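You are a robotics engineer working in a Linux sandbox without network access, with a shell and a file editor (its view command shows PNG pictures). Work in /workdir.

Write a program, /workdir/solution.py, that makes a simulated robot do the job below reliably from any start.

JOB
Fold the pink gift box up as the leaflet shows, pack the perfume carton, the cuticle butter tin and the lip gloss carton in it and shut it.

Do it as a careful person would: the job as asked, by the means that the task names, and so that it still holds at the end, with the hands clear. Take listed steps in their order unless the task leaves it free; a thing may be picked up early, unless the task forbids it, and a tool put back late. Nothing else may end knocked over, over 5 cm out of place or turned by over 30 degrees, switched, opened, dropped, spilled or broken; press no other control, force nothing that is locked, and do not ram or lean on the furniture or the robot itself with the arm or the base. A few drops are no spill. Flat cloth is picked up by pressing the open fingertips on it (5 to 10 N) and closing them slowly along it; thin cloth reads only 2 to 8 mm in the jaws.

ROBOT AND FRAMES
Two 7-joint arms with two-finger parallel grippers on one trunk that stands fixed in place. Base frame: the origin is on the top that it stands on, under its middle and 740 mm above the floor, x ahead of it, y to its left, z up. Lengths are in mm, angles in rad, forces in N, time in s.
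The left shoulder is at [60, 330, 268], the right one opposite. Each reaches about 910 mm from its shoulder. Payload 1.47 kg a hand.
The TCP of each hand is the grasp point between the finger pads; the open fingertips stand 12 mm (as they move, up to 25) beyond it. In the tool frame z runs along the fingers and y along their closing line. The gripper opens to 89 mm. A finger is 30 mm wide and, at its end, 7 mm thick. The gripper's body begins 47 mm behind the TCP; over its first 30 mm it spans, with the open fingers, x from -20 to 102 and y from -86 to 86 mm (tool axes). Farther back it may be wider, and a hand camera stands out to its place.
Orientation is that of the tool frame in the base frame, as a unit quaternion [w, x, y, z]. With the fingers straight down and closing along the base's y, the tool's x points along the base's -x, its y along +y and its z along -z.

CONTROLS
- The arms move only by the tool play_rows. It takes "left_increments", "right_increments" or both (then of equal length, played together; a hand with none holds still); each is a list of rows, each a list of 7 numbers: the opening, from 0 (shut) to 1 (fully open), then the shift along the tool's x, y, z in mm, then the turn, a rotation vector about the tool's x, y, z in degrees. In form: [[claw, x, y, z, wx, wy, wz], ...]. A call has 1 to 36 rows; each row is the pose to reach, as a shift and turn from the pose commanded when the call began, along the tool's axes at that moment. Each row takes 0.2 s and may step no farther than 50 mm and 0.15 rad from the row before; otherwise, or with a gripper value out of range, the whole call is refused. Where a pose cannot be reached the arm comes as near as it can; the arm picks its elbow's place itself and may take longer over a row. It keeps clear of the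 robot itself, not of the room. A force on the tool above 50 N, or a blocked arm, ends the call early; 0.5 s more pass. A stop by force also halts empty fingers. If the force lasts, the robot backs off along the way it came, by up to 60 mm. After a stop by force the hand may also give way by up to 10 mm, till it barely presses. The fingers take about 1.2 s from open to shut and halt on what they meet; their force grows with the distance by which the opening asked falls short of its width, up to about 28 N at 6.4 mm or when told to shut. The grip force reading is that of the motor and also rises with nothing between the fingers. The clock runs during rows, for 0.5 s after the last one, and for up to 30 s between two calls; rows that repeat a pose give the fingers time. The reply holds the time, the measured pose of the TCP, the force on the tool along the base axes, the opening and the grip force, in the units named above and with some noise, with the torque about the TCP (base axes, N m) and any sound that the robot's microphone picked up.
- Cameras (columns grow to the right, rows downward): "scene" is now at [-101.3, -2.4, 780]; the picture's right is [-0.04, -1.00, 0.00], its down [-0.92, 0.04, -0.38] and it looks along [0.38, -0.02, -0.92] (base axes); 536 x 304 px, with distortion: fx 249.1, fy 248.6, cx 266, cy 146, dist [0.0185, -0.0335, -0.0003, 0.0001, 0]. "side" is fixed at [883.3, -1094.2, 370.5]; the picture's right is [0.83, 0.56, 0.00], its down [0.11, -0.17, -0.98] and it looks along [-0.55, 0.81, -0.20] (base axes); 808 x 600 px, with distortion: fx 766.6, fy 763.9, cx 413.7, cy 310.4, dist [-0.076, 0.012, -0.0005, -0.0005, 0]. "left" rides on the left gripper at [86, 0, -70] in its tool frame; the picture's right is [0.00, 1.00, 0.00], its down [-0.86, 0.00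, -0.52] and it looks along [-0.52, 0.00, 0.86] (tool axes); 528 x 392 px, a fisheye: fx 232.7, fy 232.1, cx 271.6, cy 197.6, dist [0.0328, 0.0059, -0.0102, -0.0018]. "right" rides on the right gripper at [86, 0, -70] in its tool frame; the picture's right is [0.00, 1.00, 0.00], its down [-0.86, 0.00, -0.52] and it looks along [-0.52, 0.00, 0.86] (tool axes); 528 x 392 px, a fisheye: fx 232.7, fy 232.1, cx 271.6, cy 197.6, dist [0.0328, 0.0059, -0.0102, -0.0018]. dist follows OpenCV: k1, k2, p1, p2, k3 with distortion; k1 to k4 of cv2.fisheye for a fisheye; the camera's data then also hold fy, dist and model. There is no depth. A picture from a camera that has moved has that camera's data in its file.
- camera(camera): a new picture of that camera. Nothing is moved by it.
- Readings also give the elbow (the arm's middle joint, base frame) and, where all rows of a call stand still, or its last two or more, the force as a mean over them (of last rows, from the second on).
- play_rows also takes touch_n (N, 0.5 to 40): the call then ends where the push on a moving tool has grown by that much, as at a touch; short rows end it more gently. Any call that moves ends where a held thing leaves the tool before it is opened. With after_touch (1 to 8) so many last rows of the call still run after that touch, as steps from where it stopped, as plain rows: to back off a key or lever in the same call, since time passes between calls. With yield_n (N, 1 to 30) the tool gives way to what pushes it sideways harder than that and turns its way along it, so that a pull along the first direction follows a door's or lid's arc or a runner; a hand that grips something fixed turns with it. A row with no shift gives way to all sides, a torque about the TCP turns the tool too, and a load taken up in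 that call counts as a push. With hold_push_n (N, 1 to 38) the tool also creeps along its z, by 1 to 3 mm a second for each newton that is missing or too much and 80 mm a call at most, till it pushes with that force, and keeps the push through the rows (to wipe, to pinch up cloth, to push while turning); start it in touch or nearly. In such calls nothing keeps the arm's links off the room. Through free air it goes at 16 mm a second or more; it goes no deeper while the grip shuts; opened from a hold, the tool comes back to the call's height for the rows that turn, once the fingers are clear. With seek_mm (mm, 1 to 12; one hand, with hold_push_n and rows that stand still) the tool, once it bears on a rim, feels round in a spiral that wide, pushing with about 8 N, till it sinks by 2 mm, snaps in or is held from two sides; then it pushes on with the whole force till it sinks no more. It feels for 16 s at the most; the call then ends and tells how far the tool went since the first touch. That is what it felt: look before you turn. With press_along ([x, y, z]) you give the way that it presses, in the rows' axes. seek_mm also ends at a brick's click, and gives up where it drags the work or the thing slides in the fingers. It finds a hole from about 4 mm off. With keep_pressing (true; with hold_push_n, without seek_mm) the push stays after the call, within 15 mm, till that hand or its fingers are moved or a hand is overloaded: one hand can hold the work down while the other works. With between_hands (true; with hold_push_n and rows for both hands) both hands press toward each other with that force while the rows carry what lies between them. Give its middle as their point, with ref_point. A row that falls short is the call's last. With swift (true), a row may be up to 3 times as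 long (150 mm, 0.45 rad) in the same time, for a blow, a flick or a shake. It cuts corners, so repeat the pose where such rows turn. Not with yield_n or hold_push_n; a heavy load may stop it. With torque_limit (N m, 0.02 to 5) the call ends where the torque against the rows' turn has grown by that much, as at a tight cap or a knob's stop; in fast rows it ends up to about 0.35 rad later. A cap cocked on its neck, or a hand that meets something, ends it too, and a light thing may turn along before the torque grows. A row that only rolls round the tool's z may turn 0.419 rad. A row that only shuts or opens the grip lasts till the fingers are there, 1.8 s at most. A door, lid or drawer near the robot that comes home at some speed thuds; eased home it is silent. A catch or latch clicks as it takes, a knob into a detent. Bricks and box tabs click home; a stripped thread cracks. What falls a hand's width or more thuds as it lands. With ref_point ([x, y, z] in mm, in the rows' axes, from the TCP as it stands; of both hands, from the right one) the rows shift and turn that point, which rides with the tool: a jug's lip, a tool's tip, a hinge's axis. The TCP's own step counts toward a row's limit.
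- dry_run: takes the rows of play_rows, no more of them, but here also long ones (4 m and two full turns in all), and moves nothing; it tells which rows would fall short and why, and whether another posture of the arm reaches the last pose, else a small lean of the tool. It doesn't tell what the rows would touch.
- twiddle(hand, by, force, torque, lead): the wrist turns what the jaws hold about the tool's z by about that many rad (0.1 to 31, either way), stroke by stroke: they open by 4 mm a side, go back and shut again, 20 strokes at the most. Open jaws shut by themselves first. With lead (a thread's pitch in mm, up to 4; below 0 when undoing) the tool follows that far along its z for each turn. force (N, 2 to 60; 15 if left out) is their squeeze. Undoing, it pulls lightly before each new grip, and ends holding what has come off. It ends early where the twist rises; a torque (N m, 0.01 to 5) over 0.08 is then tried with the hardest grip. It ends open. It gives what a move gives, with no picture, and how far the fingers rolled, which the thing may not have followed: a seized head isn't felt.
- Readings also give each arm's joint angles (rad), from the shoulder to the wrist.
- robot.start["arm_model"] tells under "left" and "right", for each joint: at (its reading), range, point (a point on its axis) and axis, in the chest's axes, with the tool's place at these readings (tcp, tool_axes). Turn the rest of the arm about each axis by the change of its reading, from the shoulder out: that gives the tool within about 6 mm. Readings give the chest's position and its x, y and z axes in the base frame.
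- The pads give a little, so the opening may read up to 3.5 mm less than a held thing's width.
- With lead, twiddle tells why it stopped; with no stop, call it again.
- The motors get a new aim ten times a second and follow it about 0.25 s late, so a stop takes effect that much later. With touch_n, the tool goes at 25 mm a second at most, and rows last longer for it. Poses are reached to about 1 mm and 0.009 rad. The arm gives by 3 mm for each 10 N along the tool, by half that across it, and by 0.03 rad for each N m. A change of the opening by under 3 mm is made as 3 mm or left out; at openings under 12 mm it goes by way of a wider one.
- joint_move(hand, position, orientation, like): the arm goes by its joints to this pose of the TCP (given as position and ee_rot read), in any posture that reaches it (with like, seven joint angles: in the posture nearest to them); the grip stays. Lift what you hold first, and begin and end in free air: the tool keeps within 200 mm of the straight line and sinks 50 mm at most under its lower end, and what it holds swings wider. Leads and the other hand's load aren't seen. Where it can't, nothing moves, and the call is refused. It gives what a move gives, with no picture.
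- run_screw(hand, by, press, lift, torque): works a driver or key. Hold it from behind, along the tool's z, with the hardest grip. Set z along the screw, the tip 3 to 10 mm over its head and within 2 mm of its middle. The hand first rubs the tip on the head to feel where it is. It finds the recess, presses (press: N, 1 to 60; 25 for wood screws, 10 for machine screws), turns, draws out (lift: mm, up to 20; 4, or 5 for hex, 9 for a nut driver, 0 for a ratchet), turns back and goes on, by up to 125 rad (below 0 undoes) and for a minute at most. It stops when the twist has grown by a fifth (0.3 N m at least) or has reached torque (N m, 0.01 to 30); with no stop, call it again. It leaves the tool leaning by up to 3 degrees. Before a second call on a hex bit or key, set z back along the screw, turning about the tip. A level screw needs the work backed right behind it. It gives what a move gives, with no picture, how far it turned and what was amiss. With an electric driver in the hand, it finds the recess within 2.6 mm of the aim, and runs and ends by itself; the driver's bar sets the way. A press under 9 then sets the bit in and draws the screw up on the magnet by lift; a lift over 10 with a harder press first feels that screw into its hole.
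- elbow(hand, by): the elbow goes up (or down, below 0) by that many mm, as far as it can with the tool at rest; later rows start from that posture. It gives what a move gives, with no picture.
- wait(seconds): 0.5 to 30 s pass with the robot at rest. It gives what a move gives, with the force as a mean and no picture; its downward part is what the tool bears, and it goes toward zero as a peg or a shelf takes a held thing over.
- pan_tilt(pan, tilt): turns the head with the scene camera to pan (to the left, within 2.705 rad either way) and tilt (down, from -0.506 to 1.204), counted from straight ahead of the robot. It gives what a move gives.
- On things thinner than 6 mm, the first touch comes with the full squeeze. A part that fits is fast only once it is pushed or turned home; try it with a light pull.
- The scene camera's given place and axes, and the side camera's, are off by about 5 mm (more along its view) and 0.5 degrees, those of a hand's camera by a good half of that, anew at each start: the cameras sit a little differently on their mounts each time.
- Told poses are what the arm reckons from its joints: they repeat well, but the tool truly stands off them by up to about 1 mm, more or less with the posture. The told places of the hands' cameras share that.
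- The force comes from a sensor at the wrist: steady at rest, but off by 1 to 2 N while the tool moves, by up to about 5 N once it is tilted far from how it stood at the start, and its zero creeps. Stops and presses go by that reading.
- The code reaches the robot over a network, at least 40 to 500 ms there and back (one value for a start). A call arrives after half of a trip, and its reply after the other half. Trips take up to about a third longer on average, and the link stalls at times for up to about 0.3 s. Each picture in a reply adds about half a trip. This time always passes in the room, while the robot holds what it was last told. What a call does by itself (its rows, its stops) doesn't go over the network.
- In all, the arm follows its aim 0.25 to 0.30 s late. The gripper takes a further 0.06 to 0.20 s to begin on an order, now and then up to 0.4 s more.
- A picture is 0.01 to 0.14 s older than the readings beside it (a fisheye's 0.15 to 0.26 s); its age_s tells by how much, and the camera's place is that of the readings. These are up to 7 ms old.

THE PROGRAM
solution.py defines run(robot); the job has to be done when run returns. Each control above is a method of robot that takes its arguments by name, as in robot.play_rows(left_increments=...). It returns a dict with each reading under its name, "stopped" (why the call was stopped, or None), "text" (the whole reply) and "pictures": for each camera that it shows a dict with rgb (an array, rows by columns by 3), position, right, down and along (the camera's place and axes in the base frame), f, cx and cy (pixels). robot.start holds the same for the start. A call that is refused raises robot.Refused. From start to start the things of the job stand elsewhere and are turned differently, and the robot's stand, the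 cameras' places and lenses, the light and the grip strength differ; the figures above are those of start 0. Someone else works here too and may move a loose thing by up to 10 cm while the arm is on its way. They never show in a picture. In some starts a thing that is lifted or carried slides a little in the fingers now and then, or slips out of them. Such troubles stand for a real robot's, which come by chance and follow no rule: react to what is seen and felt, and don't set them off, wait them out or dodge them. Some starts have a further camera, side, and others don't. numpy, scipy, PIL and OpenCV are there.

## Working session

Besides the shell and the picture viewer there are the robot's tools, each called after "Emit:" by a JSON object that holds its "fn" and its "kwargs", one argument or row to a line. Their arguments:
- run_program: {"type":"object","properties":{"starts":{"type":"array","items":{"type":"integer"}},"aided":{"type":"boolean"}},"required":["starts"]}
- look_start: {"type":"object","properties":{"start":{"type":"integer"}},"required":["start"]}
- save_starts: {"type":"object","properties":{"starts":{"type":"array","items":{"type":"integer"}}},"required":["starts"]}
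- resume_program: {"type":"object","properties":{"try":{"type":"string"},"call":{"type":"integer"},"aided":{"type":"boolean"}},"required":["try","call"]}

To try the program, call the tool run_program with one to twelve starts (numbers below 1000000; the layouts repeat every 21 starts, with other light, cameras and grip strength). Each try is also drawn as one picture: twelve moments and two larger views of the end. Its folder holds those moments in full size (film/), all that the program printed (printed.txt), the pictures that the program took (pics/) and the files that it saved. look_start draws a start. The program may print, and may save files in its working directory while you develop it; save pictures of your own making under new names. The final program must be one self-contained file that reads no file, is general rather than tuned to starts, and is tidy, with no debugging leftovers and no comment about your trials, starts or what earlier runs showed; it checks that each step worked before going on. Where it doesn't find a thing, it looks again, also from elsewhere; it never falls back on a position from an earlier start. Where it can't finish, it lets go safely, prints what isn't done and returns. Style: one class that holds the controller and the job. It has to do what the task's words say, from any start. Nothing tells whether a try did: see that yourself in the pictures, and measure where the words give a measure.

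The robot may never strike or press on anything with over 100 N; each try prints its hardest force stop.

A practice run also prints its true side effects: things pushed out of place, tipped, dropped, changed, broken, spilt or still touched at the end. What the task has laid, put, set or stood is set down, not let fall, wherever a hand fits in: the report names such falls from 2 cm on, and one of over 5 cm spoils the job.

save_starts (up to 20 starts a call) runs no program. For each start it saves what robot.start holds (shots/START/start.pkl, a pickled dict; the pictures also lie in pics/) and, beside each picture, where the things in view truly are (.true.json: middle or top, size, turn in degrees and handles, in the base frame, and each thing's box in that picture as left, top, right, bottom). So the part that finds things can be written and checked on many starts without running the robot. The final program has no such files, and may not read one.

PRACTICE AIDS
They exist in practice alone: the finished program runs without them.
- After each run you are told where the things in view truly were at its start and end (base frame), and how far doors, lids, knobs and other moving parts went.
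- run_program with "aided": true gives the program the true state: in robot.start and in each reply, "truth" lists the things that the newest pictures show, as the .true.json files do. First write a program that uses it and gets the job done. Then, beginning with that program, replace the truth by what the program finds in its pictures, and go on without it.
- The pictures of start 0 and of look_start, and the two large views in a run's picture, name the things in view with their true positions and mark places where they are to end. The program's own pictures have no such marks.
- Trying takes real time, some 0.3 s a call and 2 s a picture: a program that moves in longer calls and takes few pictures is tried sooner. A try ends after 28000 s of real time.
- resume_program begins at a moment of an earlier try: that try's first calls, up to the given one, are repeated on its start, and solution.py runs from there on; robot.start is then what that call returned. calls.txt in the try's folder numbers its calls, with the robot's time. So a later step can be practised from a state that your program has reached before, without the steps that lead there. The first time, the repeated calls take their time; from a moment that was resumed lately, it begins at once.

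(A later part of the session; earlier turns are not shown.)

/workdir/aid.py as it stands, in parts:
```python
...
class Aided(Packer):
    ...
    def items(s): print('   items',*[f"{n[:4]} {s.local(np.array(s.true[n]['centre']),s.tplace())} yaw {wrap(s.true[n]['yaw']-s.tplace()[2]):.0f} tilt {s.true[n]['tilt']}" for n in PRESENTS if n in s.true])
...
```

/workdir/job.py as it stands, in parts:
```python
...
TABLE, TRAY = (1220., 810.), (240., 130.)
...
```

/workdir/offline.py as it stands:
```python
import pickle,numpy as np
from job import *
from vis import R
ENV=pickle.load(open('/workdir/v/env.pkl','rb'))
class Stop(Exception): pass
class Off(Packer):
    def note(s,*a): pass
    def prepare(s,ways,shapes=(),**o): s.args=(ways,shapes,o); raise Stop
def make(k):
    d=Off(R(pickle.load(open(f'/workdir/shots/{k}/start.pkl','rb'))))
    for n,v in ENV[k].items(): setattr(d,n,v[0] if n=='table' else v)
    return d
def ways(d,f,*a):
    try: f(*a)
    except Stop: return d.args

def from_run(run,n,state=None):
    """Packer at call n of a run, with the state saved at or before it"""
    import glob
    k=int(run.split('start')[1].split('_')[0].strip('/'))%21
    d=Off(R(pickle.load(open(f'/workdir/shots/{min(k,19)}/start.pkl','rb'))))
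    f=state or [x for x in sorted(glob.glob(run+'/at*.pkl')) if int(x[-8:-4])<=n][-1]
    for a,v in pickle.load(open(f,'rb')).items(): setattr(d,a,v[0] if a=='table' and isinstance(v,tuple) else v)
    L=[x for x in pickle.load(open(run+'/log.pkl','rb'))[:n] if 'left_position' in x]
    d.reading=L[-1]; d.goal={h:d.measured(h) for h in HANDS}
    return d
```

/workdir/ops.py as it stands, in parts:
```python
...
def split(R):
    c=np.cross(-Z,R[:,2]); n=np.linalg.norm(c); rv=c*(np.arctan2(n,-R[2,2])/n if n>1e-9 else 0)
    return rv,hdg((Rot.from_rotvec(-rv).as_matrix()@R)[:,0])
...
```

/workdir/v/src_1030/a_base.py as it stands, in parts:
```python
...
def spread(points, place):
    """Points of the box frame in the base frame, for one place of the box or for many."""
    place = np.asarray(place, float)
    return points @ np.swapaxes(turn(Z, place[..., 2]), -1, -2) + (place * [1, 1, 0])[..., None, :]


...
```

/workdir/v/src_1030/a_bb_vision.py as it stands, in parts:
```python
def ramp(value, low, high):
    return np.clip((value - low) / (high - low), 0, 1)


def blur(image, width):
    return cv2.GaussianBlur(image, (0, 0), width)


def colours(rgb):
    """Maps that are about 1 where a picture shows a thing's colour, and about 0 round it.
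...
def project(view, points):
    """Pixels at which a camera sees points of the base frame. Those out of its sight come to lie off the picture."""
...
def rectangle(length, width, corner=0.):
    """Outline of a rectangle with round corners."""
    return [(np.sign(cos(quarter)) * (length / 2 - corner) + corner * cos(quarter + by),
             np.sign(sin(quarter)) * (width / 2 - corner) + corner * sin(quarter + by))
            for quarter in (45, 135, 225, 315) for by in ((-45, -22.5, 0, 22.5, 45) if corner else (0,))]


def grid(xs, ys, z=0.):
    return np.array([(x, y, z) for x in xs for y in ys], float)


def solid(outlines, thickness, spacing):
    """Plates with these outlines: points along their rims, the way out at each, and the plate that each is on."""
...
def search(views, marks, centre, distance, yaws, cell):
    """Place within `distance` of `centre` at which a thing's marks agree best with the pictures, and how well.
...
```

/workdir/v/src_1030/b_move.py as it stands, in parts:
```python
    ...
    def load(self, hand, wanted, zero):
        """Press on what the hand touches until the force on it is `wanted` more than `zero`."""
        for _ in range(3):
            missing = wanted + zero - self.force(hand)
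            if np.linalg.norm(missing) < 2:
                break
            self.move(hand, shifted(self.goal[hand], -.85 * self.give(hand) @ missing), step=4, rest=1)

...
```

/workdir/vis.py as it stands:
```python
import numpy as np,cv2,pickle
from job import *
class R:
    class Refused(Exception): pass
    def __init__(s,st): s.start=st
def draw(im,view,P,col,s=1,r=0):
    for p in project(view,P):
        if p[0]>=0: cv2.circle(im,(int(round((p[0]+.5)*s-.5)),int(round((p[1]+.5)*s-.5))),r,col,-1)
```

View /workdir/runs/086_start72/film.png

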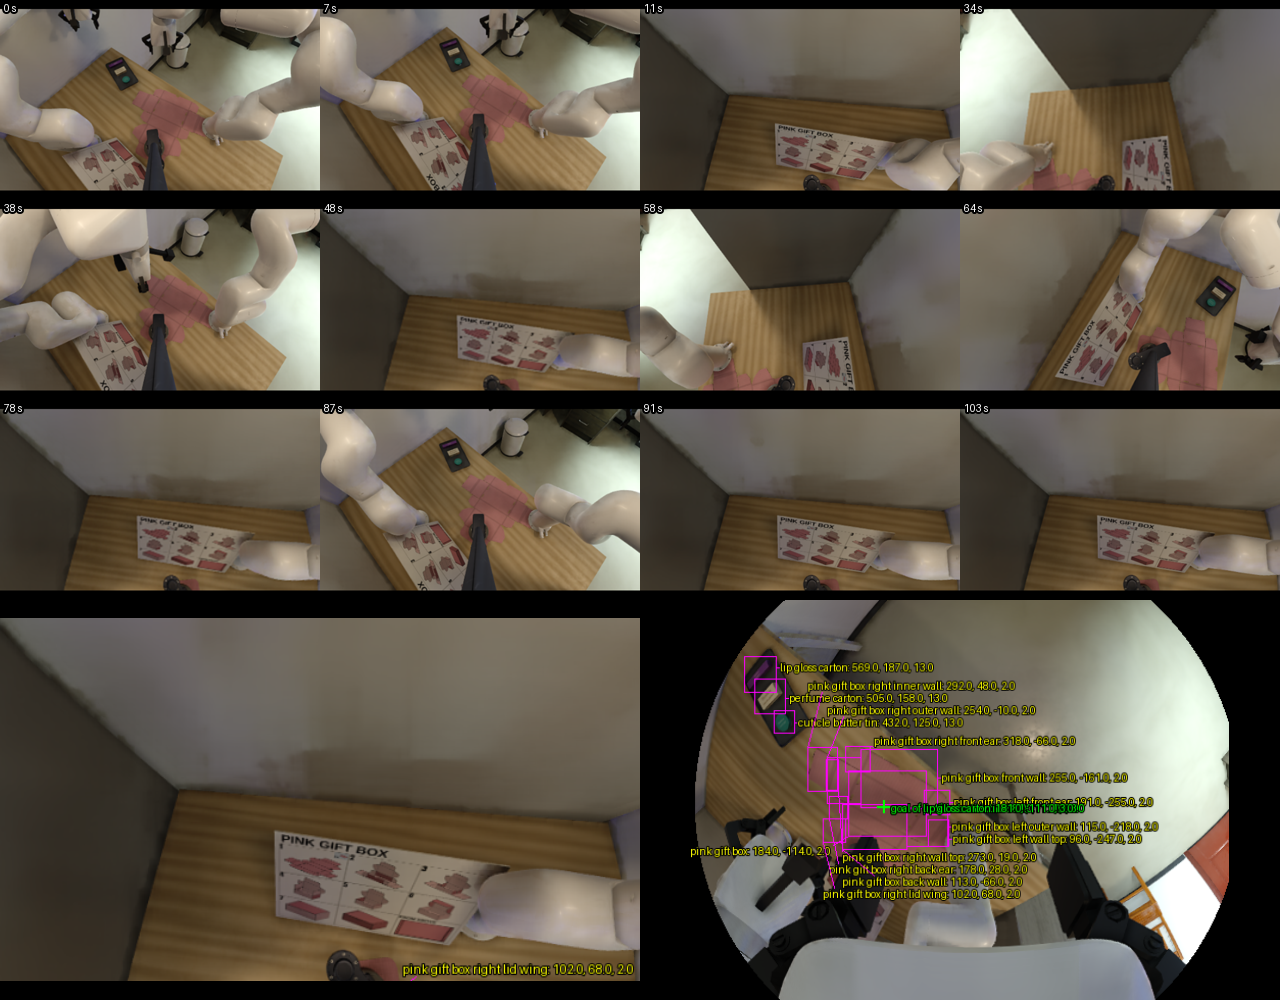

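```bash
cd /workdir && export OMP_NUM_THREADS=1 && sed -n 1,35p src/a_bb_vision.py && sed -n 146,171p src/a_bb_vision.py && sed -n 1,21p src/d_see.py && cat > t11.py <<'E'
from offline import *
V=pickle.load(open('runs/086_start72/surveyviews.pkl','rb'))
for v in V: v['maps']=colours(v['rgb'])
print([v['name'] for v in V])
rows=[]
for v in (V[0],V[2],V[5]):
    m=v['maps']; g=lambda a:np.dstack([np.clip(a,0,1)*255]*3).astype(np.uint8)
    ims=[v['rgb'],g(m['wood']),g(ramp(np.maximum(m['cuticle butter tin'],m['lip gloss carton']),.4,.8))]
    rows.append(np.hstack([cv2.resize(i,(500,300)) for i in ims]))
cv2.imwrite('v/t11.png',np.vstack(rows)[...,::-1])
E
python t11.py
```

```text
def ramp(value, low, high):
    return np.clip((value - low) / (high - low), 0, 1)


def blur(image, width):
    return cv2.GaussianBlur(image, (0, 0), width)


def colours(rgb):
    """Maps that are about 1 where a picture shows a thing's colour, and about 0 round it.

    Tints are measured from those of the wood and of the grey things in the same picture, whatever the light.
    """
    r, g, b = channels = np.moveaxis(np.log(blur(rgb.astype(np.float32), .7) + 4), -1, 0)
    contrast = np.sqrt(np.square(np.gradient(channels, axis=(1, 2))).sum((0, 1)))
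    pink, yellow = .92 * r - 1.3 * g + .38 * b, .38 * r + .54 * g - .92 * b
    bright = g > min(3.7, np.median(g))
    wooden = bright & (yellow > np.percentile(yellow[bright], 82))
    pink, light = pink - np.median(pink[wooden]), g - np.median(g[wooden])
    yellow = yellow - np.percentile(yellow[bright & (abs(pink) < .07)], 8)
    lit, plain = ramp(light, -1.9, -1.5), ramp(abs(pink), .16, .08)
    maps = {
        'lit': lit,
        'edge': contrast / (contrast + .1),
        'pink': pink / .25 * lit,
        'wood': ramp(yellow + 2.5 * np.minimum(pink, 0), .08, .2) * plain * lit,
        'grey': 1 - yellow / .25,
        'table': np.maximum(np.clip(yellow / max(np.median(yellow[wooden]), .25), 0, 1) * plain, ramp(pink, .1, .18)) * lit,
        'perfume carton': ramp(light, -.4, .15) * ramp(yellow, 0, .07) * ramp(yellow, .31, .22) * plain,
        'cuticle butter tin': ramp(-pink, .1, .4),
        'lip gloss carton': np.minimum(ramp(-yellow - pink / 4, 0, .09), ramp(pink, .03, .17)),
    }
    return {name: image.astype(np.float32) for name, image in maps.items()}




def search(views, marks, centre, distance, yaws, cell):
    """Place within `distance` of `centre` at which a thing's marks agree best with the pictures, and how well.

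    Each set of marks has points of the thing, a function that scores a picture's colours from -1 to 1, and a weight.
    """
    cells = int(distance / cell)
    margin = int(max(np.linalg.norm(points[:, :2], axis=1).max() for points, *_ in marks) / cell) + 2
    line = np.arange(-cells - margin, cells + margin + 1) * cell
    plane = np.stack(np.meshgrid(line + centre[0], line + centre[1], 0., indexing='ij'), -1)[:, :, 0]
    totals = np.zeros((len(yaws), 2 * cells + 1, 2 * cells + 1), np.float32)
    for points, score, weight in marks:
        levels = np.round(points[:, 2] / cell) * cell
        images = [score(view['maps']) for view in views]
        for level in np.unique(levels):
            chosen = points[levels == level]
            seen = np.array([sample(image, project(view, plane + Z * chosen[:, 2].mean())) for view, image in zip(views, images)])
            mean = seen.sum(0) / np.maximum(np.minimum(2 * abs(seen), 1).sum(0), 1) * weight / len(points)
            for total, yaw in zip(totals, yaws):
                for i, j in np.round(spread(chosen, (0, 0, yaw))[:, :2] / cell).astype(int) + margin:
                    total += mean[i:i + 2 * cells + 1, j:j + 2 * cells + 1]
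    k, i, j = np.unravel_index(totals.argmax(), totals.shape)
    return np.array([centre[0] + (i - cells) * cell, centre[1] + (j - cells) * cell, yaws[k]], float), totals.max()


    # ---- Seeing

    def mounted(self, view, mounts):
        """A view with its camera shifted and turned on its mount."""
        axes = np.column_stack([view[key] for key in ('right', 'down', 'along')])
        shift, swing = mounts.reshape(-1, 2, 3)[CAMERAS.index(view['name'])]
        return {**view, 'position': view['told'] + axes @ shift,
                'axes': axes @ Rotation.from_rotvec(np.radians(swing)).as_matrix()}

    @staticmethod
    def blinds(camera, arms):
        """Of the balls round the post and both arms, those that may hide things from a camera."""
        return np.vstack([POST[:None if camera in HANDS else 10], *(arms[hand][16 * (hand == camera):] for hand in HANDS)])

    def view(self, camera, picture=None):
        picture = picture or self.call('camera', camera=camera)['pictures'][camera]
        balls = self.blinds(camera, {hand: self.arm(hand) for hand in HANDS})
        return self.mounted({**picture, 'name': camera, 'told': np.array(picture['position']),
                             'maps': colours(picture['rgb']), 'balls': balls}, self.mounts)

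    @staticmethod
['left', 'right', 'scene', 'scene', 'scene', 'scene', 'scene', 'scene', 'left', 'right', 'scene', 'scene', 'scene', 'scene', 'scene', 'left', 'right', 'scene', 'scene', 'scene', 'scene', 'scene', 'left', 'right', 'scene', 'scene', 'scene', 'scene', 'scene']
```

View /workdir/v/t11.png

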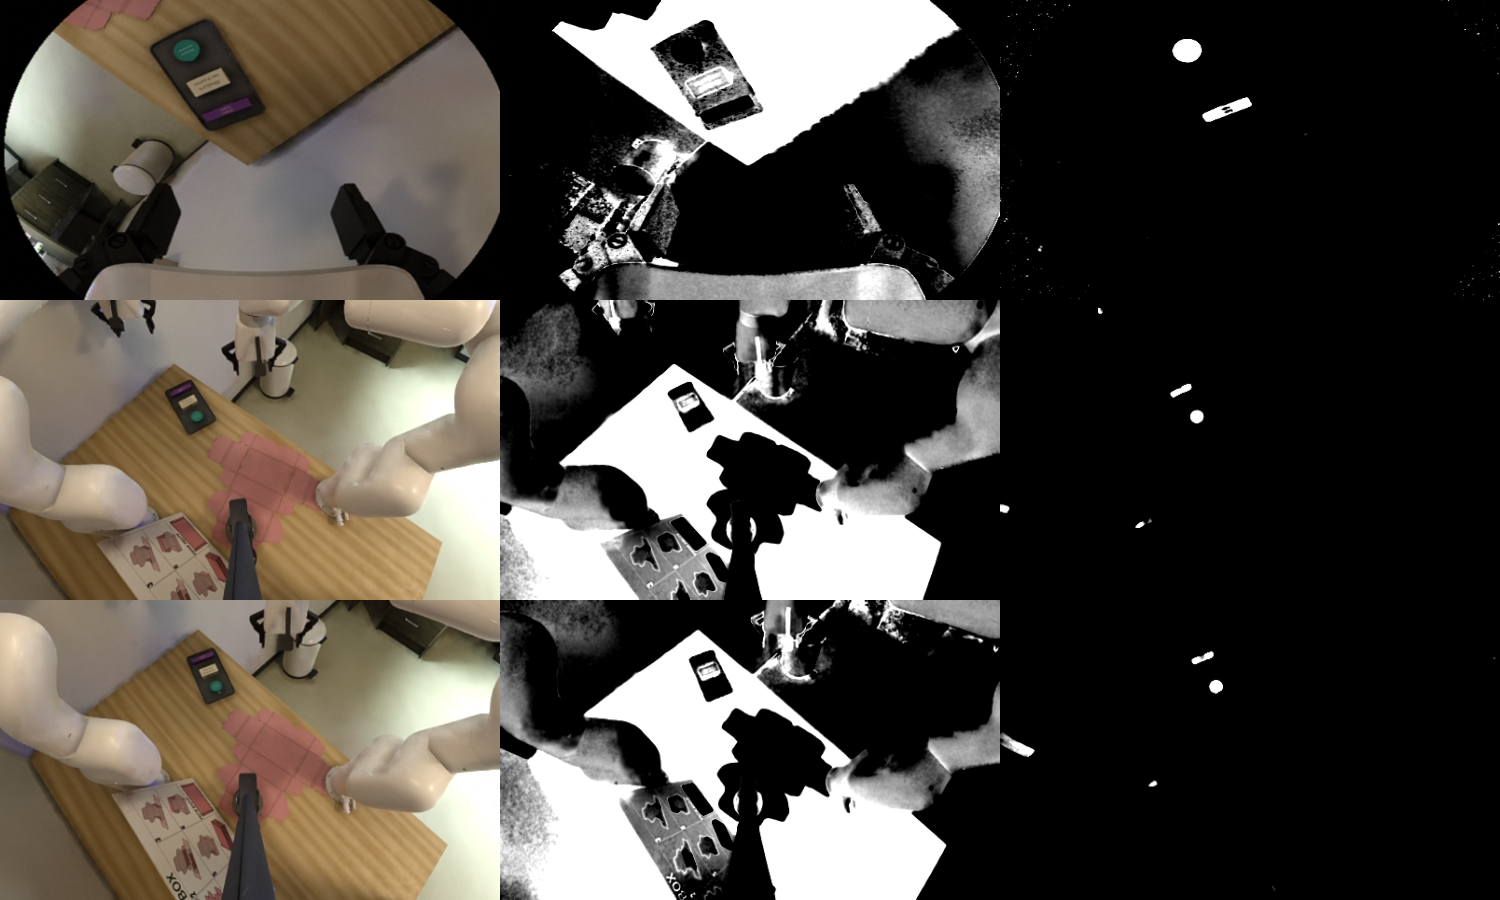

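```bash
cd /workdir && export OMP_NUM_THREADS=1 && ls runs/*/surveyviews.pkl | wc -l && cat > t12.py <<'E'
from offline import *
import glob,sys,json
np.set_printoptions(precision=2,suppress=True,linewidth=200)
length,width=TRAY
face = grid(np.linspace(-.45, .45, 8) * length, np.linspace(-.43, .43, 4) * width, 8)
around = solid([rectangle(length + 28, width + 28)], 0, 25).points
line=grid(np.linspace(-.42, .42, 15) * length, [0], 20)
def colourful(maps): return blur(ramp(np.maximum(maps['cuticle butter tin'], maps['lip gloss carton']), .4, .8), 2)
def teal(maps): return blur(cv2.dilate(ramp(maps['cuticle butter tin'], .4, .8),np.ones((5,5))), 1.5)
def purple(maps): return blur(cv2.dilate(ramp(maps['lip gloss carton'], .4, .8),np.ones((5,5))), 1.5)
def bare(maps): return 1-2*maps['wood'] - 2*ramp(maps['pink'], .4, .7) * ramp(maps['lip gloss carton'], .4, .2)
M={'old':[(face, lambda maps: -maps['wood'] - ramp(maps['pink'], .4, .7) * ramp(maps['lip gloss carton'], .4, .2), 2),(around, lambda maps: maps['wood'], 1), (line, colourful, 1)],
'new':[(face,bare,.6),(around, lambda maps: maps['wood'], 1),(line,teal,1.5),(line,purple,1.5)]}
F=sorted(glob.glob('runs/*/surveyviews.pkl'))[::-1]
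seen=set()
for f in F:
    n=int(f.split('start')[1].split('/')[0].split('_')[0]); k=n%21
    if n in seen or k not in ENV: continue
    seen.add(n)
    V=pickle.load(open(f,'rb'))[:8]
    for v in V: v['maps']=colours(v['rgb'])
    t=ENV[k]['tray']; T=ENV[k]['table']; T=T[0] if isinstance(T,tuple) else T; out=[]
    for name,marks in M.items():
        # hide the truth to get the runner-up
        p,s=search(V,marks,T,TABLE[0]/2+60,np.arange(0,180,12),10)
        H=[]
        for v in V:
            m={a:b.copy() for a,b in v['maps'].items()}; px=project(v,spread(np.c_[rectangle(270,160),np.full(len(rectangle(270,160)),10)],t))
            if np.isfinite(px).all() and abs(px).max()<1500 and (px>-300).all():
                for a in m: cv2.fillConvexPoly(m[a],cv2.convexHull(px.astype(np.int32)),float(a=='wood'))
            H.append({**v,'maps':m})
        p2,s2=search(H,marks,T,TABLE[0]/2+60,np.arange(0,180,12),10)
        out.append(f'{name} {s:.2f} err {np.linalg.norm((p-t)[:2]):4.0f} next {s2:.2f}')
    print(n,*out,flush=True)
E
time python t12.py
```

```text
50
86 old 0.66 err    6 next 0.45 new 2.21 err    5 next 1.98
81 old 0.74 err    6 next 0.41 new 2.20 err    6 next 1.79
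74 old 0.67 err   11 next 0.43 new 2.18 err   11 next 2.04
72 old 0.37 err  468 next 0.37 new 1.98 err    8 next 1.35
70 old 0.72 err   15 next 0.47 new 2.37 err   11 next 1.24
69 old 0.75 err    2 next 0.38 new 2.22 err    2 next 1.46
67 old 1.18 err    7 next 0.42 new 2.38 err    7 next 1.60
66 old 1.05 err    9 next 0.48 new 2.36 err    9 next 1.23
103 old 1.14 err    7 next 0.39 new 2.33 err    7 next 1.62
100 old 1.08 err    4 next 0.37 new 2.34 err    4 next 1.44
4 old 1.20 err    8 next 0.47 new 2.37 err    4 next 1.96
18 old 1.07 err    6 next 0.38 new 2.32 err    4 next 1.75
14 old 1.07 err    3 next 0.41 new 2.29 err    3 next 1.54
82 old 1.18 err    7 next 0.38 new 2.37 err    7 next 1.83
80 old 0.66 err    5 next 0.41 new 2.16 err    5 next 1.23
78 old 0.87 err   11 next 0.51 new 2.17 err   11 next 1.24
77 old 0.85 err    3 next 0.38 new 2.24 err  740 next 2.24
75 old 0.88 err    3 next 0.41 new 2.30 err  673 next 2.30
64 old 1.17 err    4 next 0.36 new 2.24 err    4 next 1.25
58 old 0.72 err    7 next 0.37 new 2.21 err    4 next 2.19
55 old 0.87 err    6 next 0.43 new 2.21 err    6 next 1.24
54 old 0.98 err    3 next 0.52 new 2.31 err    3 next 2.04
52 old 0.93 err    2 next 0.51 new 2.34 err    2 next 1.32
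51 old 0.68 err   23 next 0.45 new 2.33 err    4 next 1.34
50 old 0.68 err    5 next 0.41 new 2.17 err    5 next 1.38
47 old 0.67 err   18 next 0.48 new 2.25 err    4 next 1.19
45 old 1.25 err    7 next 0.50 new 2.55 err  871 next 2.55
44 old 0.98 err    6 next 0.37 new 2.27 err    6 next 2.21
42 old 1.23 err    4 next 0.34 new 2.36 err    4 next 1.22
36 old 0.66 err    9 next 0.35 new 2.17 err   13 next 1.27
33 old 0.55 err    7 next 0.40 new 2.22 err    9 next 1.56
31 old 0.88 err    2 next 0.60 new 2.34 err    9 next 1.36
29 old 0.82 err    5 next 0.37 new 2.14 err    5 next 1.55
28 old 1.10 err    9 next 0.46 new 2.38 err    3 next 1.71
27 old 0.69 err   22 next 0.38 new 2.26 err   11 next 1.28
24 old 1.15 err    8 next 0.40 new 2.39 err    8 next 2.32
21 old 1.02 err    8 next 0.36 new 2.37 err    8 next 1.25
3 old 1.16 err    5 next 0.42 new 2.32 err    7 next 1.26
16 old 0.90 err    8 next 0.31 new 2.33 err    4 next 1.32
10 old 1.06 err    2 next 0.48 new 2.44 err    9 next 1.15
1 old 0.95 err    4 next 0.36 new 2.12 err    4 next 1.48
9 old 0.79 err   13 next 0.44 new 2.45 err    4 next 1.20
2 old 0.78 err    5 next 0.31 new 2.43 err  691 next 2.43
0 old 0.87 err    8 next 0.37 new 2.29 err    8 next 1.26
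real	0m12.115s
user	0m11.534s
sys	0m0.192s
```

```bash
cd /workdir && sed -n '/STEP bring the lid down/,$p' runs/086_start66/full.txt | cut -c1-190 | grep -v " view \| square " | head -60
```

```text
#755 [2760/176] STEP bring the lid down
#755 [2760/176] 1.3 right [ 303.3 -263.9   89.5] (1, -10)
#755 [2763/179] carry 0.4 [ 300. -200.   90.]
#761 [2784/180]  confirm right 0.68 88 err u+1.4 v-2.2 y-0.5 tuck=86-4 fe-=90-6 be-=90-5
#770 [2805/180] look 1 0.77 [ 300. -199.   90.] err u-0.5 v-1.8 y+0.1 tuck=86-4 fe-=90-6 be-=90-5
#770 [2805/180] 0.2 right [ 301.8 -199.5   90.1] (1, -10)
#775 [2819/181]  confirm left 0.53 79 err u+2.9 v-0.4 y-0.1 tuck=86-4 fe-=90-6 be-=90-5
#783 [2849/181] shut 0 0.5 | lid=-1 | l[ 0.  1. 20.] r[-0.  1.  1.] [ 300. -199.   90.]
#784 [2853/181] shut 18 1.1 | lid=16 | l[ 0.  0. 20.] r[-1.  1.  1.] [ 300. -199.   90.]
#785 [2855/181] shut 30 0.9 | lid=28 | l[ 0.  0. 19.] r[-1.  2.  1.] [ 300. -199.   90.]
#786 [2857/181] shut 36 1.6 | lid=33 | l[ 0.  1. 19.] r[-1.  1.  3.] [ 300. -199.   90.]
#787 [2860/181] shut 42 1.1 | tuck=91 lid=39 | l[ 1.  1. 20.] r[0. 0. 2.] [ 300. -199.   90.]
#788 [2862/181] shut 46 0.8 | tuck=100 lid=44 | l[ 1.  0. 19.] r[-0. -0.  3.] [ 300. -199.   90.]
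#789 [2864/181] shut 50 0.7 | tuck=108 lid=47 | l[ 1.  0. 19.] r[-0. -1.  3.] [ 300. -199.   90.]
#790 [2867/181] shut 54 1.6 | tuck=110 lid=51 | l[ 1.  0. 19.] r[ 0. -0.  2.] [ 300. -199.   90.]
#791 [2868/181] shut 58 2.4 | tuck=107 lid=55 | l[ 1.  1. 19.] r[-1. -2.  4.] [ 300. -199.   90.]
#792 [2871/181] shut 62 5.7 | tuck=106 lid=57 | l[ 1.  1. 19.] r[0. 1. 6.] [ 300. -199.   90.]
#793 [2873/181] shut 66 7.7 | tuck=103 front=88 | l[ 1.  0. 20.] r[ 0.  6. 16.] [ 301. -199.   90.]
#794 [2876/181] shut 71 8.6 | tuck=100 lid=58 front=85 | l[ 2.  0. 20.] r[-3.  8. 22.] [ 305. -200.   92.]
#795 [2878/181] shut 76 12.7 |  | l[ 2. -1. 21.] r[-3. 12. 29.] [ 310. -199.   95.]
#796 [2880/181]   ! stopped in row 3 (right hand): the force on the tool passed its limit at 53 N (the readings are from after the stop); the commanded pose is now the me
#796 [2880/181]* PRINT Trying again to bring the lid down: stopped in row 3 (right hand): the force on the tool passed its limit at 53 N (the readings are from after the stop); the commanded
#815 [2920/187] look 4 0.75 [ 327. -200.  100.] err u-0.0 v-0.7 y+0.6 lid=34+1 tuck=86-4 w+=88+1 fe-=90-6 be-=90-5 w-=88+2
#815 [2920/187] STEP bring the lid down
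#815 [2920/187] 595.2 right [ 327.7 -199.9  100.6] (1, -10)
#815 [2924/191] carry 0.4 [ 260. -260.   90.]
#821 [2939/191]*  confirm right 0.30 70 err u-0.6 v+6.9 y+2.0 lid=75-40 fe-=90-6 be-=90-5
#821 [2939/191]* PRINT Trying again to bring the lid down: the box is not where it was
#825 [2946/192] look 1 0.78 [ 344. -198.   94.] err u+1.2 v-0.1 y-0.2 lid=43-5 fe-=90-6 be-=90-5
#825 [2946/192] STEP bring the lid down
#825 [2946/192] 796.4 right [ 344.  -196.8   93.8] (1, -10)
#825 [2949/196] carry 0.9 [300. -40.  90.]
#828 [2958/196]*  confirm right 0.25 88 err u+0.2 v-24.0 y-4.4 lid=61-23 tuck=89-5 fe-=90-6 be-=90-5
#828 [2958/196]* PRINT Trying again to bring the lid down: the box is not where it was
#833 [2968/197] look 2 0.80 [ 318. -204.  100.] err u+0.4 v-1.9 y-0.9 fe-=90-6 be-=90-5
#833 [2968/197] STEP bring the lid down
#833 [2968/197] 19.5 right [ 319.8 -203.2   99.1] (1, -10)
#833 [2972/201] carry 0.4 [300. -40.  90.]
#836 [2980/201]*  confirm right 0.22 81 err u-0.4 v-23.3 y-5.1 lid=58-15 tuck=92-7 fe-=90-6 be-=90-5
#845 [3002/203] look 2 0.85 [ 276. -218.  112.] err u+0.3 v-1.0 y-0.9 fe-=90-6 be-=90-5
#845 [3002/203] 12.1 left [ 276.8 -217.3  111.1] (-1, -10)
#845 [3002/203] carry 0.4 [300. -40.  90.]
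#848 [3009/203]*  confirm right 0.25 75 err u-0.1 v-23.0 y-5.1 lid=51-8 tuck=96-11 fe-=90-6 be-=90-5
#850 [3016/203]* PRINT Trying again to bring the lid down: something is in the way of the right hand
#855 [3030/206] look 2 0.87 [ 249. -244.  120.] err u-0.8 v-0.1 y-0.3 front=90-2 back=90+1 fe-=90-6 be-=90-5
#855 [3030/206] STEP bring the lid down
#855 [3030/206] 3.3 right [ 249.5 -244.7  119.7] (1, -10)
#855 [3034/210] carry 0.5 [300. -40.  90.]
#859 [3049/210]*  confirm left 0.26 15 err u+0.3 v-25.6 y-5.3 lid=61-20 tuck=89-4 fe-=90-6 be-=90-5
#861 [3053/210]* PRINT Trying again to bring the lid down: something is in the way of the left hand
#869 [3071/213] look 2 0.83 [ 222. -264.  127.] err u-0.4 v-1.6 y+0.1 front=90-4 back=90-1 fe-=90-6 be-=90-5
#869 [3071/213]* PRINT Stopped: could not bring the lid down. Not done: shut the box, tidy up.
```

```bash
cd /workdir && for s in 67 74 103 100; do echo "== $s"; sed -n '/STEP bring the lid down/,$p' runs/086_start$s/full.txt | cut -c1-150 | grep -v " view \| square \|shut 0 \|shut 18\|shut 30\|shut 36" | sed 's/ \[[0-9]*\/[0-9]*\]//; s/fe-=90-[0-9] be-=90-[0-9]//' | head -$([ $s = 100 ] && echo 44 || echo 20); done
```

```text
== 67
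#702 STEP bring the lid down
#702 1.3 right [ 301.6 -260.7  449.2] (1, -10)
#702 carry 0.3 [ 300. -200.  450.]
#707  confirm right 0.63 87 err u+0.6 v-1.6 y-1.0 tuck=86-3  w-=88+3
#716 look 1 0.80 [ 301. -198.   90.] err u-1.7 v-0.9 y+0.3 tuck=86-3  w-=88+4
#716 0.2 right [ 301.9 -199.7  450.3] (1, -10)
#720  confirm left 0.62 74 err u+1.7 v+0.4 y-0.1 tuck=86-3  w-=88+4
#732 shut 42 0.8 | tuck=90 lid=40 | l[ 1. -0. 20.] r[-1. -0.  3.] [ 301. -198.   90.]
#733 shut 46 1.6 | tuck=100 lid=44 | l[ 2. -0. 20.] r[-0. -0.  3.] [ 301. -198.   90.]
#734 shut 50 0.7 | tuck=108 lid=47 | l[ 2. -0. 20.] r[-0. -0.  3.] [ 301. -198.   90.]
#735 shut 54 1.3 | lid=51 | l[ 2. -0. 20.] r[ 0. -1.  3.] [ 301. -198.   90.]
#736 shut 58 1.1 | lid=55 | l[ 2. -0. 20.] r[ 0. -1.  2.] [ 301. -198.   90.]
#737 shut 62 3.1 | tuck=106 lid=57 | l[ 2. -0. 20.] r[-0.  0.  4.] [ 301. -198.   90.]
#738   ! stopped in row 2 (right hand): the held thing left the tool; the commanded pose is now the measured one
#738 shut 66 3.1 | tuck=105 front=89 | l[ 2. -0. 20.] r[0. 2. 3.] [ 301. -198.   90.]
#739 shut 71 8.7 | tuck=100 lid=58 front=85 | l[ 2. -1. 19.] r[-4.  9. 21.] [ 305. -198.   92.]
#740 shut 76 13.5 |  | l[ 2. -2. 18.] r[-7. 12. 31.] [ 311. -198.   95.]
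#741   ! stopped in row 3 (right hand): the force on the tool passed its limit at 52 N (the readings are from after the stop); the commande
#741* PRINT Trying again to bring the lid down: stopped in row 3 (right hand): the force on the tool passed its limit at 52 N (the readings
#757 look 3 0.84 [ 328. -198.  101.] err u-1.8 v-0.0 y+0.1 lid=34+1 tuck=86-3 w+=89+0  w-=88+2
== 74
#861 STEP bring the lid down
#861 1.5 right [ 301.1 -261.    89.4] (1, -10)
#861 carry 0.3 [ 300. -200.   90.]
#865  confirm right 0.68 78 err u+1.8 v-2.0 y-0.5 tuck=84-4 i+=89-3 
#878 look 2 0.72 [ 300. -199.   90.] err u+2.2 v-0.1 y-0.1 tuck=84-4 i+=89-3 
#878 0.3 right [ 300.1 -196.8   89.9] (1, -10)
#881  confirm left 0.68 78 err u+2.8 v+0.0 y-0.1 tuck=84-4 i+=89-3 
#891 shut 42 1.2 | tuck=91 lid=38 | l[-0. -0. 19.] r[0. 1. 4.] [ 300. -199.   90.]
#892 shut 46 1.0 | tuck=100 lid=43 w-=88 | l[-0. -0. 19.] r[ 1. -0.  4.] [ 300. -199.   90.]
#893 shut 50 1.1 | tuck=107 lid=47 | l[-0. -0. 19.] r[ 2. -1.  4.] [ 300. -199.   90.]
#894 shut 54 1.8 | tuck=112 lid=51 | l[ 0. -0. 19.] r[0. 0. 3.] [ 300. -199.   90.]
#895 shut 58 1.2 | tuck=110 lid=54 | l[ 0. -0. 19.] r[ 0. -1.  3.] [ 300. -199.   90.]
#896 shut 62 2.7 | tuck=107 lid=58 | l[ 0.  0. 19.] r[ 1. -0.  4.] [ 300. -199.   90.]
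#897   ! stopped in row 2 (right hand): the held thing left the tool; the commanded pose is now the measured one
#897 shut 66 0.9 | lid=61 | l[ 0. -0. 19.] r[0. 1. 2.] [ 300. -199.   90.]
#898 shut 71 1.5 | tuck=105 lid=68 | l[ 1.  1. 20.] r[0. 2. 2.] [ 300. -199.   90.]
#899 shut 76 1.2 | tuck=102 lid=73 | l[ 0.  0. 19.] r[0. 2. 2.] [ 300. -199.   90.]
#900 shut 83 1.0 | tuck=98 lid=81 | l[ 1.  1. 20.] r[0. 1. 2.] [ 301. -199.   90.]
#901 shut 91 0.6 | tuck=90 front=89 lid=90 | l[ 1.  1. 20.] r[0. 1. 3.] [ 301. -199.   91.]
#903 released |  | l[ 1.  1. 20.] r[1. 0. 0.] [ 301. -199.   90.]
== 103
#760 STEP bring the lid down
#760 1.6 right [ 301.7 -261.2   90.4] (1, -10)
#760 carry 0.4 [ 300. -200.   90.]
#766  confirm right 0.67 89 err u+2.5 v-0.6 y-0.0 tuck=85-4 
#774 look 1 0.78 [ 300. -201.   90.] err u+0.4 v-0.7 y+0.7 tuck=85-4  w-=88+3
#774 0.3 right [ 300.7 -200.6   90.7] (1, -10)
#779  confirm left 0.62 70 err u+3.1 v+1.1 y+0.3 tuck=85-4  w-=88+3
#791 shut 42 1.7 | tuck=92 lid=39 | l[ 0.  1. 19.] r[-0.  0.  2.] [ 301. -201.   90.]
#792 shut 46 0.6 | tuck=102 lid=43 | l[ 1.  2. 20.] r[ 0. -0.  2.] [ 301. -201.   90.]
#793 shut 50 1.2 | tuck=110 lid=47 | l[ 1.  2. 20.] r[ 0. -0.  2.] [ 301. -201.   90.]
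#794 shut 54 2.5 | tuck=111 lid=50 | l[ 1.  2. 20.] r[-1.  0.  2.] [ 301. -201.   90.]
#795 shut 58 1.3 | lid=55 | l[ 1.  2. 20.] r[-0. -0.  2.] [ 301. -201.   90.]
#796 shut 62 2.0 | tuck=108 lid=58 | l[ 1.  2. 20.] r[-1.  0.  2.] [ 301. -201.   90.]
#797 shut 66 0.9 | tuck=106 lid=62 | l[ 1.  2. 20.] r[-0.  1.  3.] [ 301. -201.   90.]
#798 shut 71 1.5 | tuck=105 lid=68 | l[ 0.  1. 19.] r[-0.  3.  1.] [ 301. -201.   90.]
#799 shut 76 1.0 | tuck=102 lid=73 | l[ 0.  0. 18.] r[-0.  2.  1.] [ 301. -201.   90.]
#800 shut 83 0.8 | tuck=98 lid=81 | l[ 2.  1. 20.] r[-1.  1.  1.] [ 301. -201.   90.]
#801 shut 91 0.4 | o+=90 tuck=90 front=89 lid=90 | l[ 2.  1. 20.] r[-1.  1.  0.] [ 301. -201.   90.]
#803 released |  | l[ 1.  2. 20.] r[-0.  1. -1.] [ 301. -201.   90.]
#811 look 3 0.87 [ 301. -201.   90.] err u+1.1 v+0.1 y+0.6 lid=77-1 tuck=100-5 w+=90+1  w-=89+2
== 100
#778 STEP bring the lid down
#778 2.1 right [ 299.8 -260.3   89.2] (1, -10)
#778 carry 0.4 [ 280. -200.   75.]
#784*  confirm left 0.00 20 err u-2.3 v+2.5 y-0.9 lid=-18+4 tuck=83-4  w-=88+3
#794 look 2 0.81 [ 281. -197.   75.] err u-0.8 v+1.2 y+0.0 lid=-18+4 tuck=83-4  w-=88+3
#794 0.3 right [ 279.6 -197.5   75. ] (1, -10)
#797  confirm left 0.71 74 err u+0.7 v+1.3 y-0.2 lid=-18+5 tuck=83-4  w-=88+3
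#804* PRINT Trying again to bring the lid down: something is in the way of the right hand
#813* look 2 0.78 [ 281. -196.   75.] err u-1.7 v+2.8 y+0.5 back=90-3 lid=-18+6 tuck=83-2  w-=88+3
#813 STEP bring the lid down
#813 3.3 right [ 277.8 -196.9   75.5] (1, -10)
#813 carry 1.0 [360.   0.  15.]
#818  confirm left 0.63 82 err u-1.0 v-1.6 y+0.2 back=90-3 lid=-18+6  w-=88+3
#830 look 2 0.63 [361.   1.  15.] err u-2.0 v-2.2 y-0.2 back=90-3 lid=-18+5  w-=88+3
#830 0.5 right [359.7  -1.6  14.8] (-1, -10)
#835  confirm left 0.68 83 err u-2.5 v-2.0 y+0.2 back=90-3 lid=-18+5  w-=88+3
#841* PRINT Trying again to bring the lid down: something is in the way of the right hand
#850 look 3 0.66 [360.   1.  15.] err u-1.5 v-1.4 y-0.2 back=90-3 lid=-18+4 tuck=83+2  w-=88+4
#850 STEP bring the lid down
#850 3.5 right [358.9  -0.7  14.8] (-1, -10)
#850 carry 0.6 [540.  60. -90.]
#856  confirm left 0.70 84 err u+0.3 v-3.9 y+0.4 back=90-3 lid=-18+4  w-=88+4
#865 look 1 0.73 [540.  59. -90.] err u+1.8 v-2.3 y+0.3 back=90-3 lid=-18+4  w-=88+4
#865 0.1 left [537.7  57.2 -89.7] (1, -10)
#869  confirm right 0.64 73 err u+2.3 v-0.3 y+0.4 back=90-3 lid=-18+4  w-=88+4
#873* PRINT Trying again to bring the lid down: something is in the way of the left hand
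#883 look 2 0.61 [540.  59. -90.] err u+1.4 v-2.2 y+0.2 back=90-3 lid=-16+4 tuck=83+1  w-=88+5
#883 STEP bring the lid down
#883 3.1 left [537.8  57.6 -89.8] (1, -10)
#883 carry 0.4 [ 580.   60. -120.]
#886  confirm left 0.72 83 err u+2.3 v-2.6 y+0.7 back=90-4 lid=-16+4  w-=88+5
#896 look 2 0.65 [ 580.   61. -120.] err u+1.6 v-0.5 y-0.0 back=90-3 lid=-16+4  w-=88+5
#896 0.3 left [ 578.8   59.9 -120. ] (1, -10)
#902  confirm right 0.64 73 err u+2.7 v-0.2 y-0.0 back=90-3 lid=-16+4  w-=88+5
#913 shut 42 0.7 | tuck=92 lid=39 | l[0. 1. 2.] r[ 1.  2. 19.] [ 579.   61. -120.]
#914 shut 46 1.3 | tuck=103 lid=42 | l[0. 1. 2.] r[ 1.  2. 19.] [ 579.   61. -120.]
#915 shut 50 0.9 | tuck=110 lid=46 | l[ 0. -0.  3.] r[ 1.  2. 19.] [ 579.   61. -120.]
#916 shut 54 2.5 | tuck=111 lid=50 | l[ 1. -0.  4.] r[ 1.  2. 19.] [ 579.   61. -120.]
#917 shut 58 2.3 | tuck=110 lid=53 | l[ 0. -1.  4.] r[ 1.  2. 19.] [ 579.   61. -120.]
#918 shut 62 2.0 | tuck=109 lid=58 | l[ 0. -1.  3.] r[ 1.  2. 19.] [ 579.   61. -120.]
#919 shut 66 1.0 | tuck=106 lid=61 | l[ 0. -0.  4.] r[ 1.  2. 19.] [ 579.   61. -120.]
#920 shut 71 0.9 | tuck=105 lid=68 | l[1. 1. 2.] r[ 1.  2. 19.] [ 579.   61. -119.]
#921 shut 76 1.1 | tuck=103 lid=73 | l[1. 1. 2.] r[ 2.  2. 19.] [ 579.   61. -119.]
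#922 shut 83 1.6 | tuck=98 lid=81 | l[1. 2. 2.] r[ 2.  2. 19.] [ 579.   61. -119.]
```

```bash
cd /workdir && cut -c1-170 runs/086_start86/full.txt | grep -v " view \| square " | sed 's/ \[[0-9]*\/[0-9]*\]//' | head -70
```

```text
#10* survey [0.93, 0.99, 0.52, 0.73] [ 337.6 -165.5  270.1] [ -13.2 -156.7  268. ] [ 175.3 -549.4    6.3] [ 100. -152.  264.]
#33 look 7 0.77 [ 100. -158.  -94.] err u-0.5 v-0.5 y-0.0 
#33 STEP fold the front wall up
#33 982.8 right [  99.6 -157.5  266. ] (-1, array([-1., -0., -0.]))
#33 drag 285.6 left [  0. 160.   0.] [ 70.7 -70.7   0. ] 0
#42*   ! left hand out of reach, approached as far as the arm can: row 4 (row 4: the arm would meet the other arm; short by 26.0 mm and 0.0 rad)
#42* PRINT Trying again to fold the front wall up: the left hand fell short
#43*   ! left hand out of reach, approached as far as the arm can: row 1 (row 1: the arm would meet the other arm; short by 38.0 mm and 0.0 rad)
#44*   ! right hand out of reach, approached as far as the arm can: row 3 (row 3: the arm would meet the other arm; short by 35.0 mm and 0.017 rad)
#50 look 2 0.72 [ 157. -247.  -89.] err u-1.3 v-1.1 y+0.1 
#50 STEP fold the front wall up
#50 866.9 left [ 155.8 -245.7  271.1] (1, array([1., 0., 0.]))
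#50 drag 4.0 right [114. 130.   0.] [0. 0. 0.] -15
#57   ! stopped in row 3 (right hand): the held thing left the tool; the commanded pose is now the measured one
#60 look 2 0.69 [ 158. -245.  -89.] err u-1.2 v-1.5 y-0.0 
#60 868.6 left [ 156.5 -243.8  271. ] (1, array([1., 0., 0.]))
#60 drag 3.8 right [114. 130.   0.] [0. 0. 0.] -15
#67   ! stopped in row 3 (right hand): the held thing left the tool; the commanded pose is now the measured one
#69 look 1 0.67 [ 157. -244.  -89.] err u-1.0 v-0.7 y-0.5 
#69 870.5 left [ 156.3 -243.   270.5] (1, array([1., 0., 0.]))
#69 drag 4.0 right [114. 130.   0.] [0. 0. 0.] -15
#76   ! stopped in row 3 (right hand): the held thing left the tool; the commanded pose is now the measured one
#78 look 1 0.65 [ 158. -243.  -89.] err u-1.1 v-1.3 y-0.6 
#78 867.5 left [ 156.7 -242.   270.4] (1, array([1., 0., 0.]))
#78 drag 4.1 right [114. 130.   0.] [0. 0. 0.] -15
#84   ! stopped in row 3 (right hand): the held thing left the tool; the commanded pose is now the measured one
#86 look 1 0.65 [ 158. -243.  -89.] err u-1.8 v-1.3 y-0.6 
#86 866.5 left [ 156.7 -241.3  270.4] (1, array([1., 0., 0.]))
#86 drag 4.1 right [114. 130.   0.] [0. 0. 0.] -15
#94 look 1 0.65 [ 158. -242.  -89.] err u-1.2 v-1.4 y-0.7 
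#94 866.1 left [ 156.6 -240.8  270.3] (1, array([1., 0., 0.]))
#94 drag 4.1 right [114. 130.   0.] [0. 0. 0.] -15
#101   ! stopped in row 3 (right hand): the held thing left the tool; the commanded pose is now the measured one
#103 look 1 0.69 [ 158. -240.  -90.] err u-1.1 v-1.2 y+0.1 
#103 862.3 left [ 156.8 -238.9  270.1] (1, array([1., 0., 0.]))
#103 drag 0.4 right [  0. 160.   0.] [21.  50.8  0. ] 0
#115 look 1 0.70 [ 172. -183.  -89.] err u+0.1 v-2.2 y-0.5 
#115 840.2 left [ 169.8 -183.2  270.5] (1, array([1., 0., 0.]))
#115 drag 0.7 right [  0. 160.   0.] [-25. -25.   0.] 0
#123 look 1 0.78 [ 151. -203.  -90.] err u-0.9 v-2.3 y-0.3 
#123 876.0 left [ 148.7 -202.1  269.7] (1, array([1., 0., 0.]))
#123 drag 0.7 right [  0. 160.   0.] [35. -5.  0.] 0
#133 look 1 0.85 [ 185. -210.  -89.] err u-1.2 v-2.5 y-0.5 
#133 730.8 left [ 182.5 -208.9  270.5] (1, array([1., 0., 0.]))
#133 drag 0.3 right [  0. 160.   0.] [35.  5.  0.] 0
#141 look 1 0.85 [ 210. -211.  -88.] err u-1.3 v-1.6 y-0.1 
#141 666.3 left [ 208.4 -209.7  271.9] (-1, array([-1., -0., -0.]))
#141 drag 0.4 right [  0. 160.   0.] [100.   0.   0.] 0
#150 look 1 0.87 [ 288. -221.  -85.] err u-1.1 v-1.4 y+0.1 
#150 638.6 left [ 286.5 -220.1  275.1] (1, array([1., 0., 0.]))
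#150 drag 136.2 left [114. -42.   0.] [0. 0. 0.] -45
#152* route left inf
#152* PRINT Trying again to fold the front wall up: there is no free way for the left hand
#154 look 1 0.89 [ 288. -221.  -85.] err u-1.0 v-1.2 y+0.2 
#154 STEP fold the front wall up
#154 641.8 left [ 286.7 -220.1  275.2] (1, array([1., 0., 0.]))
#154 drag 137.9 left [114. -42.   0.] [0. 0. 0.] -45
#156* route left inf
#156* PRINT Trying again to fold the front wall up: there is no free way for the left hand
#159 look 1 0.91 [ 288. -221.  -85.] err u-0.9 v-1.4 y+0.1 
#159 STEP fold the front wall up
#159 645.0 left [ 286.5 -220.2  275.1] (1, array([1., 0., 0.]))
#159 drag 139.9 left [114. -42.   0.] [0. 0. 0.] -45
#161* route left inf
#161* PRINT Trying again to fold the front wall up: there is no free way for the left hand
#164 look 1 0.92 [ 288. -221.  -85.] err u-0.8 v-1.7 y+0.1 
#164 STEP fold the front wall up
#164 648.4 left [ 286.2 -220.4  275.1] (1, array([1., 0., 0.]))
#164 drag 141.8 left [114. -42.   0.] [0. 0. 0.] -45
#166* route left inf
```

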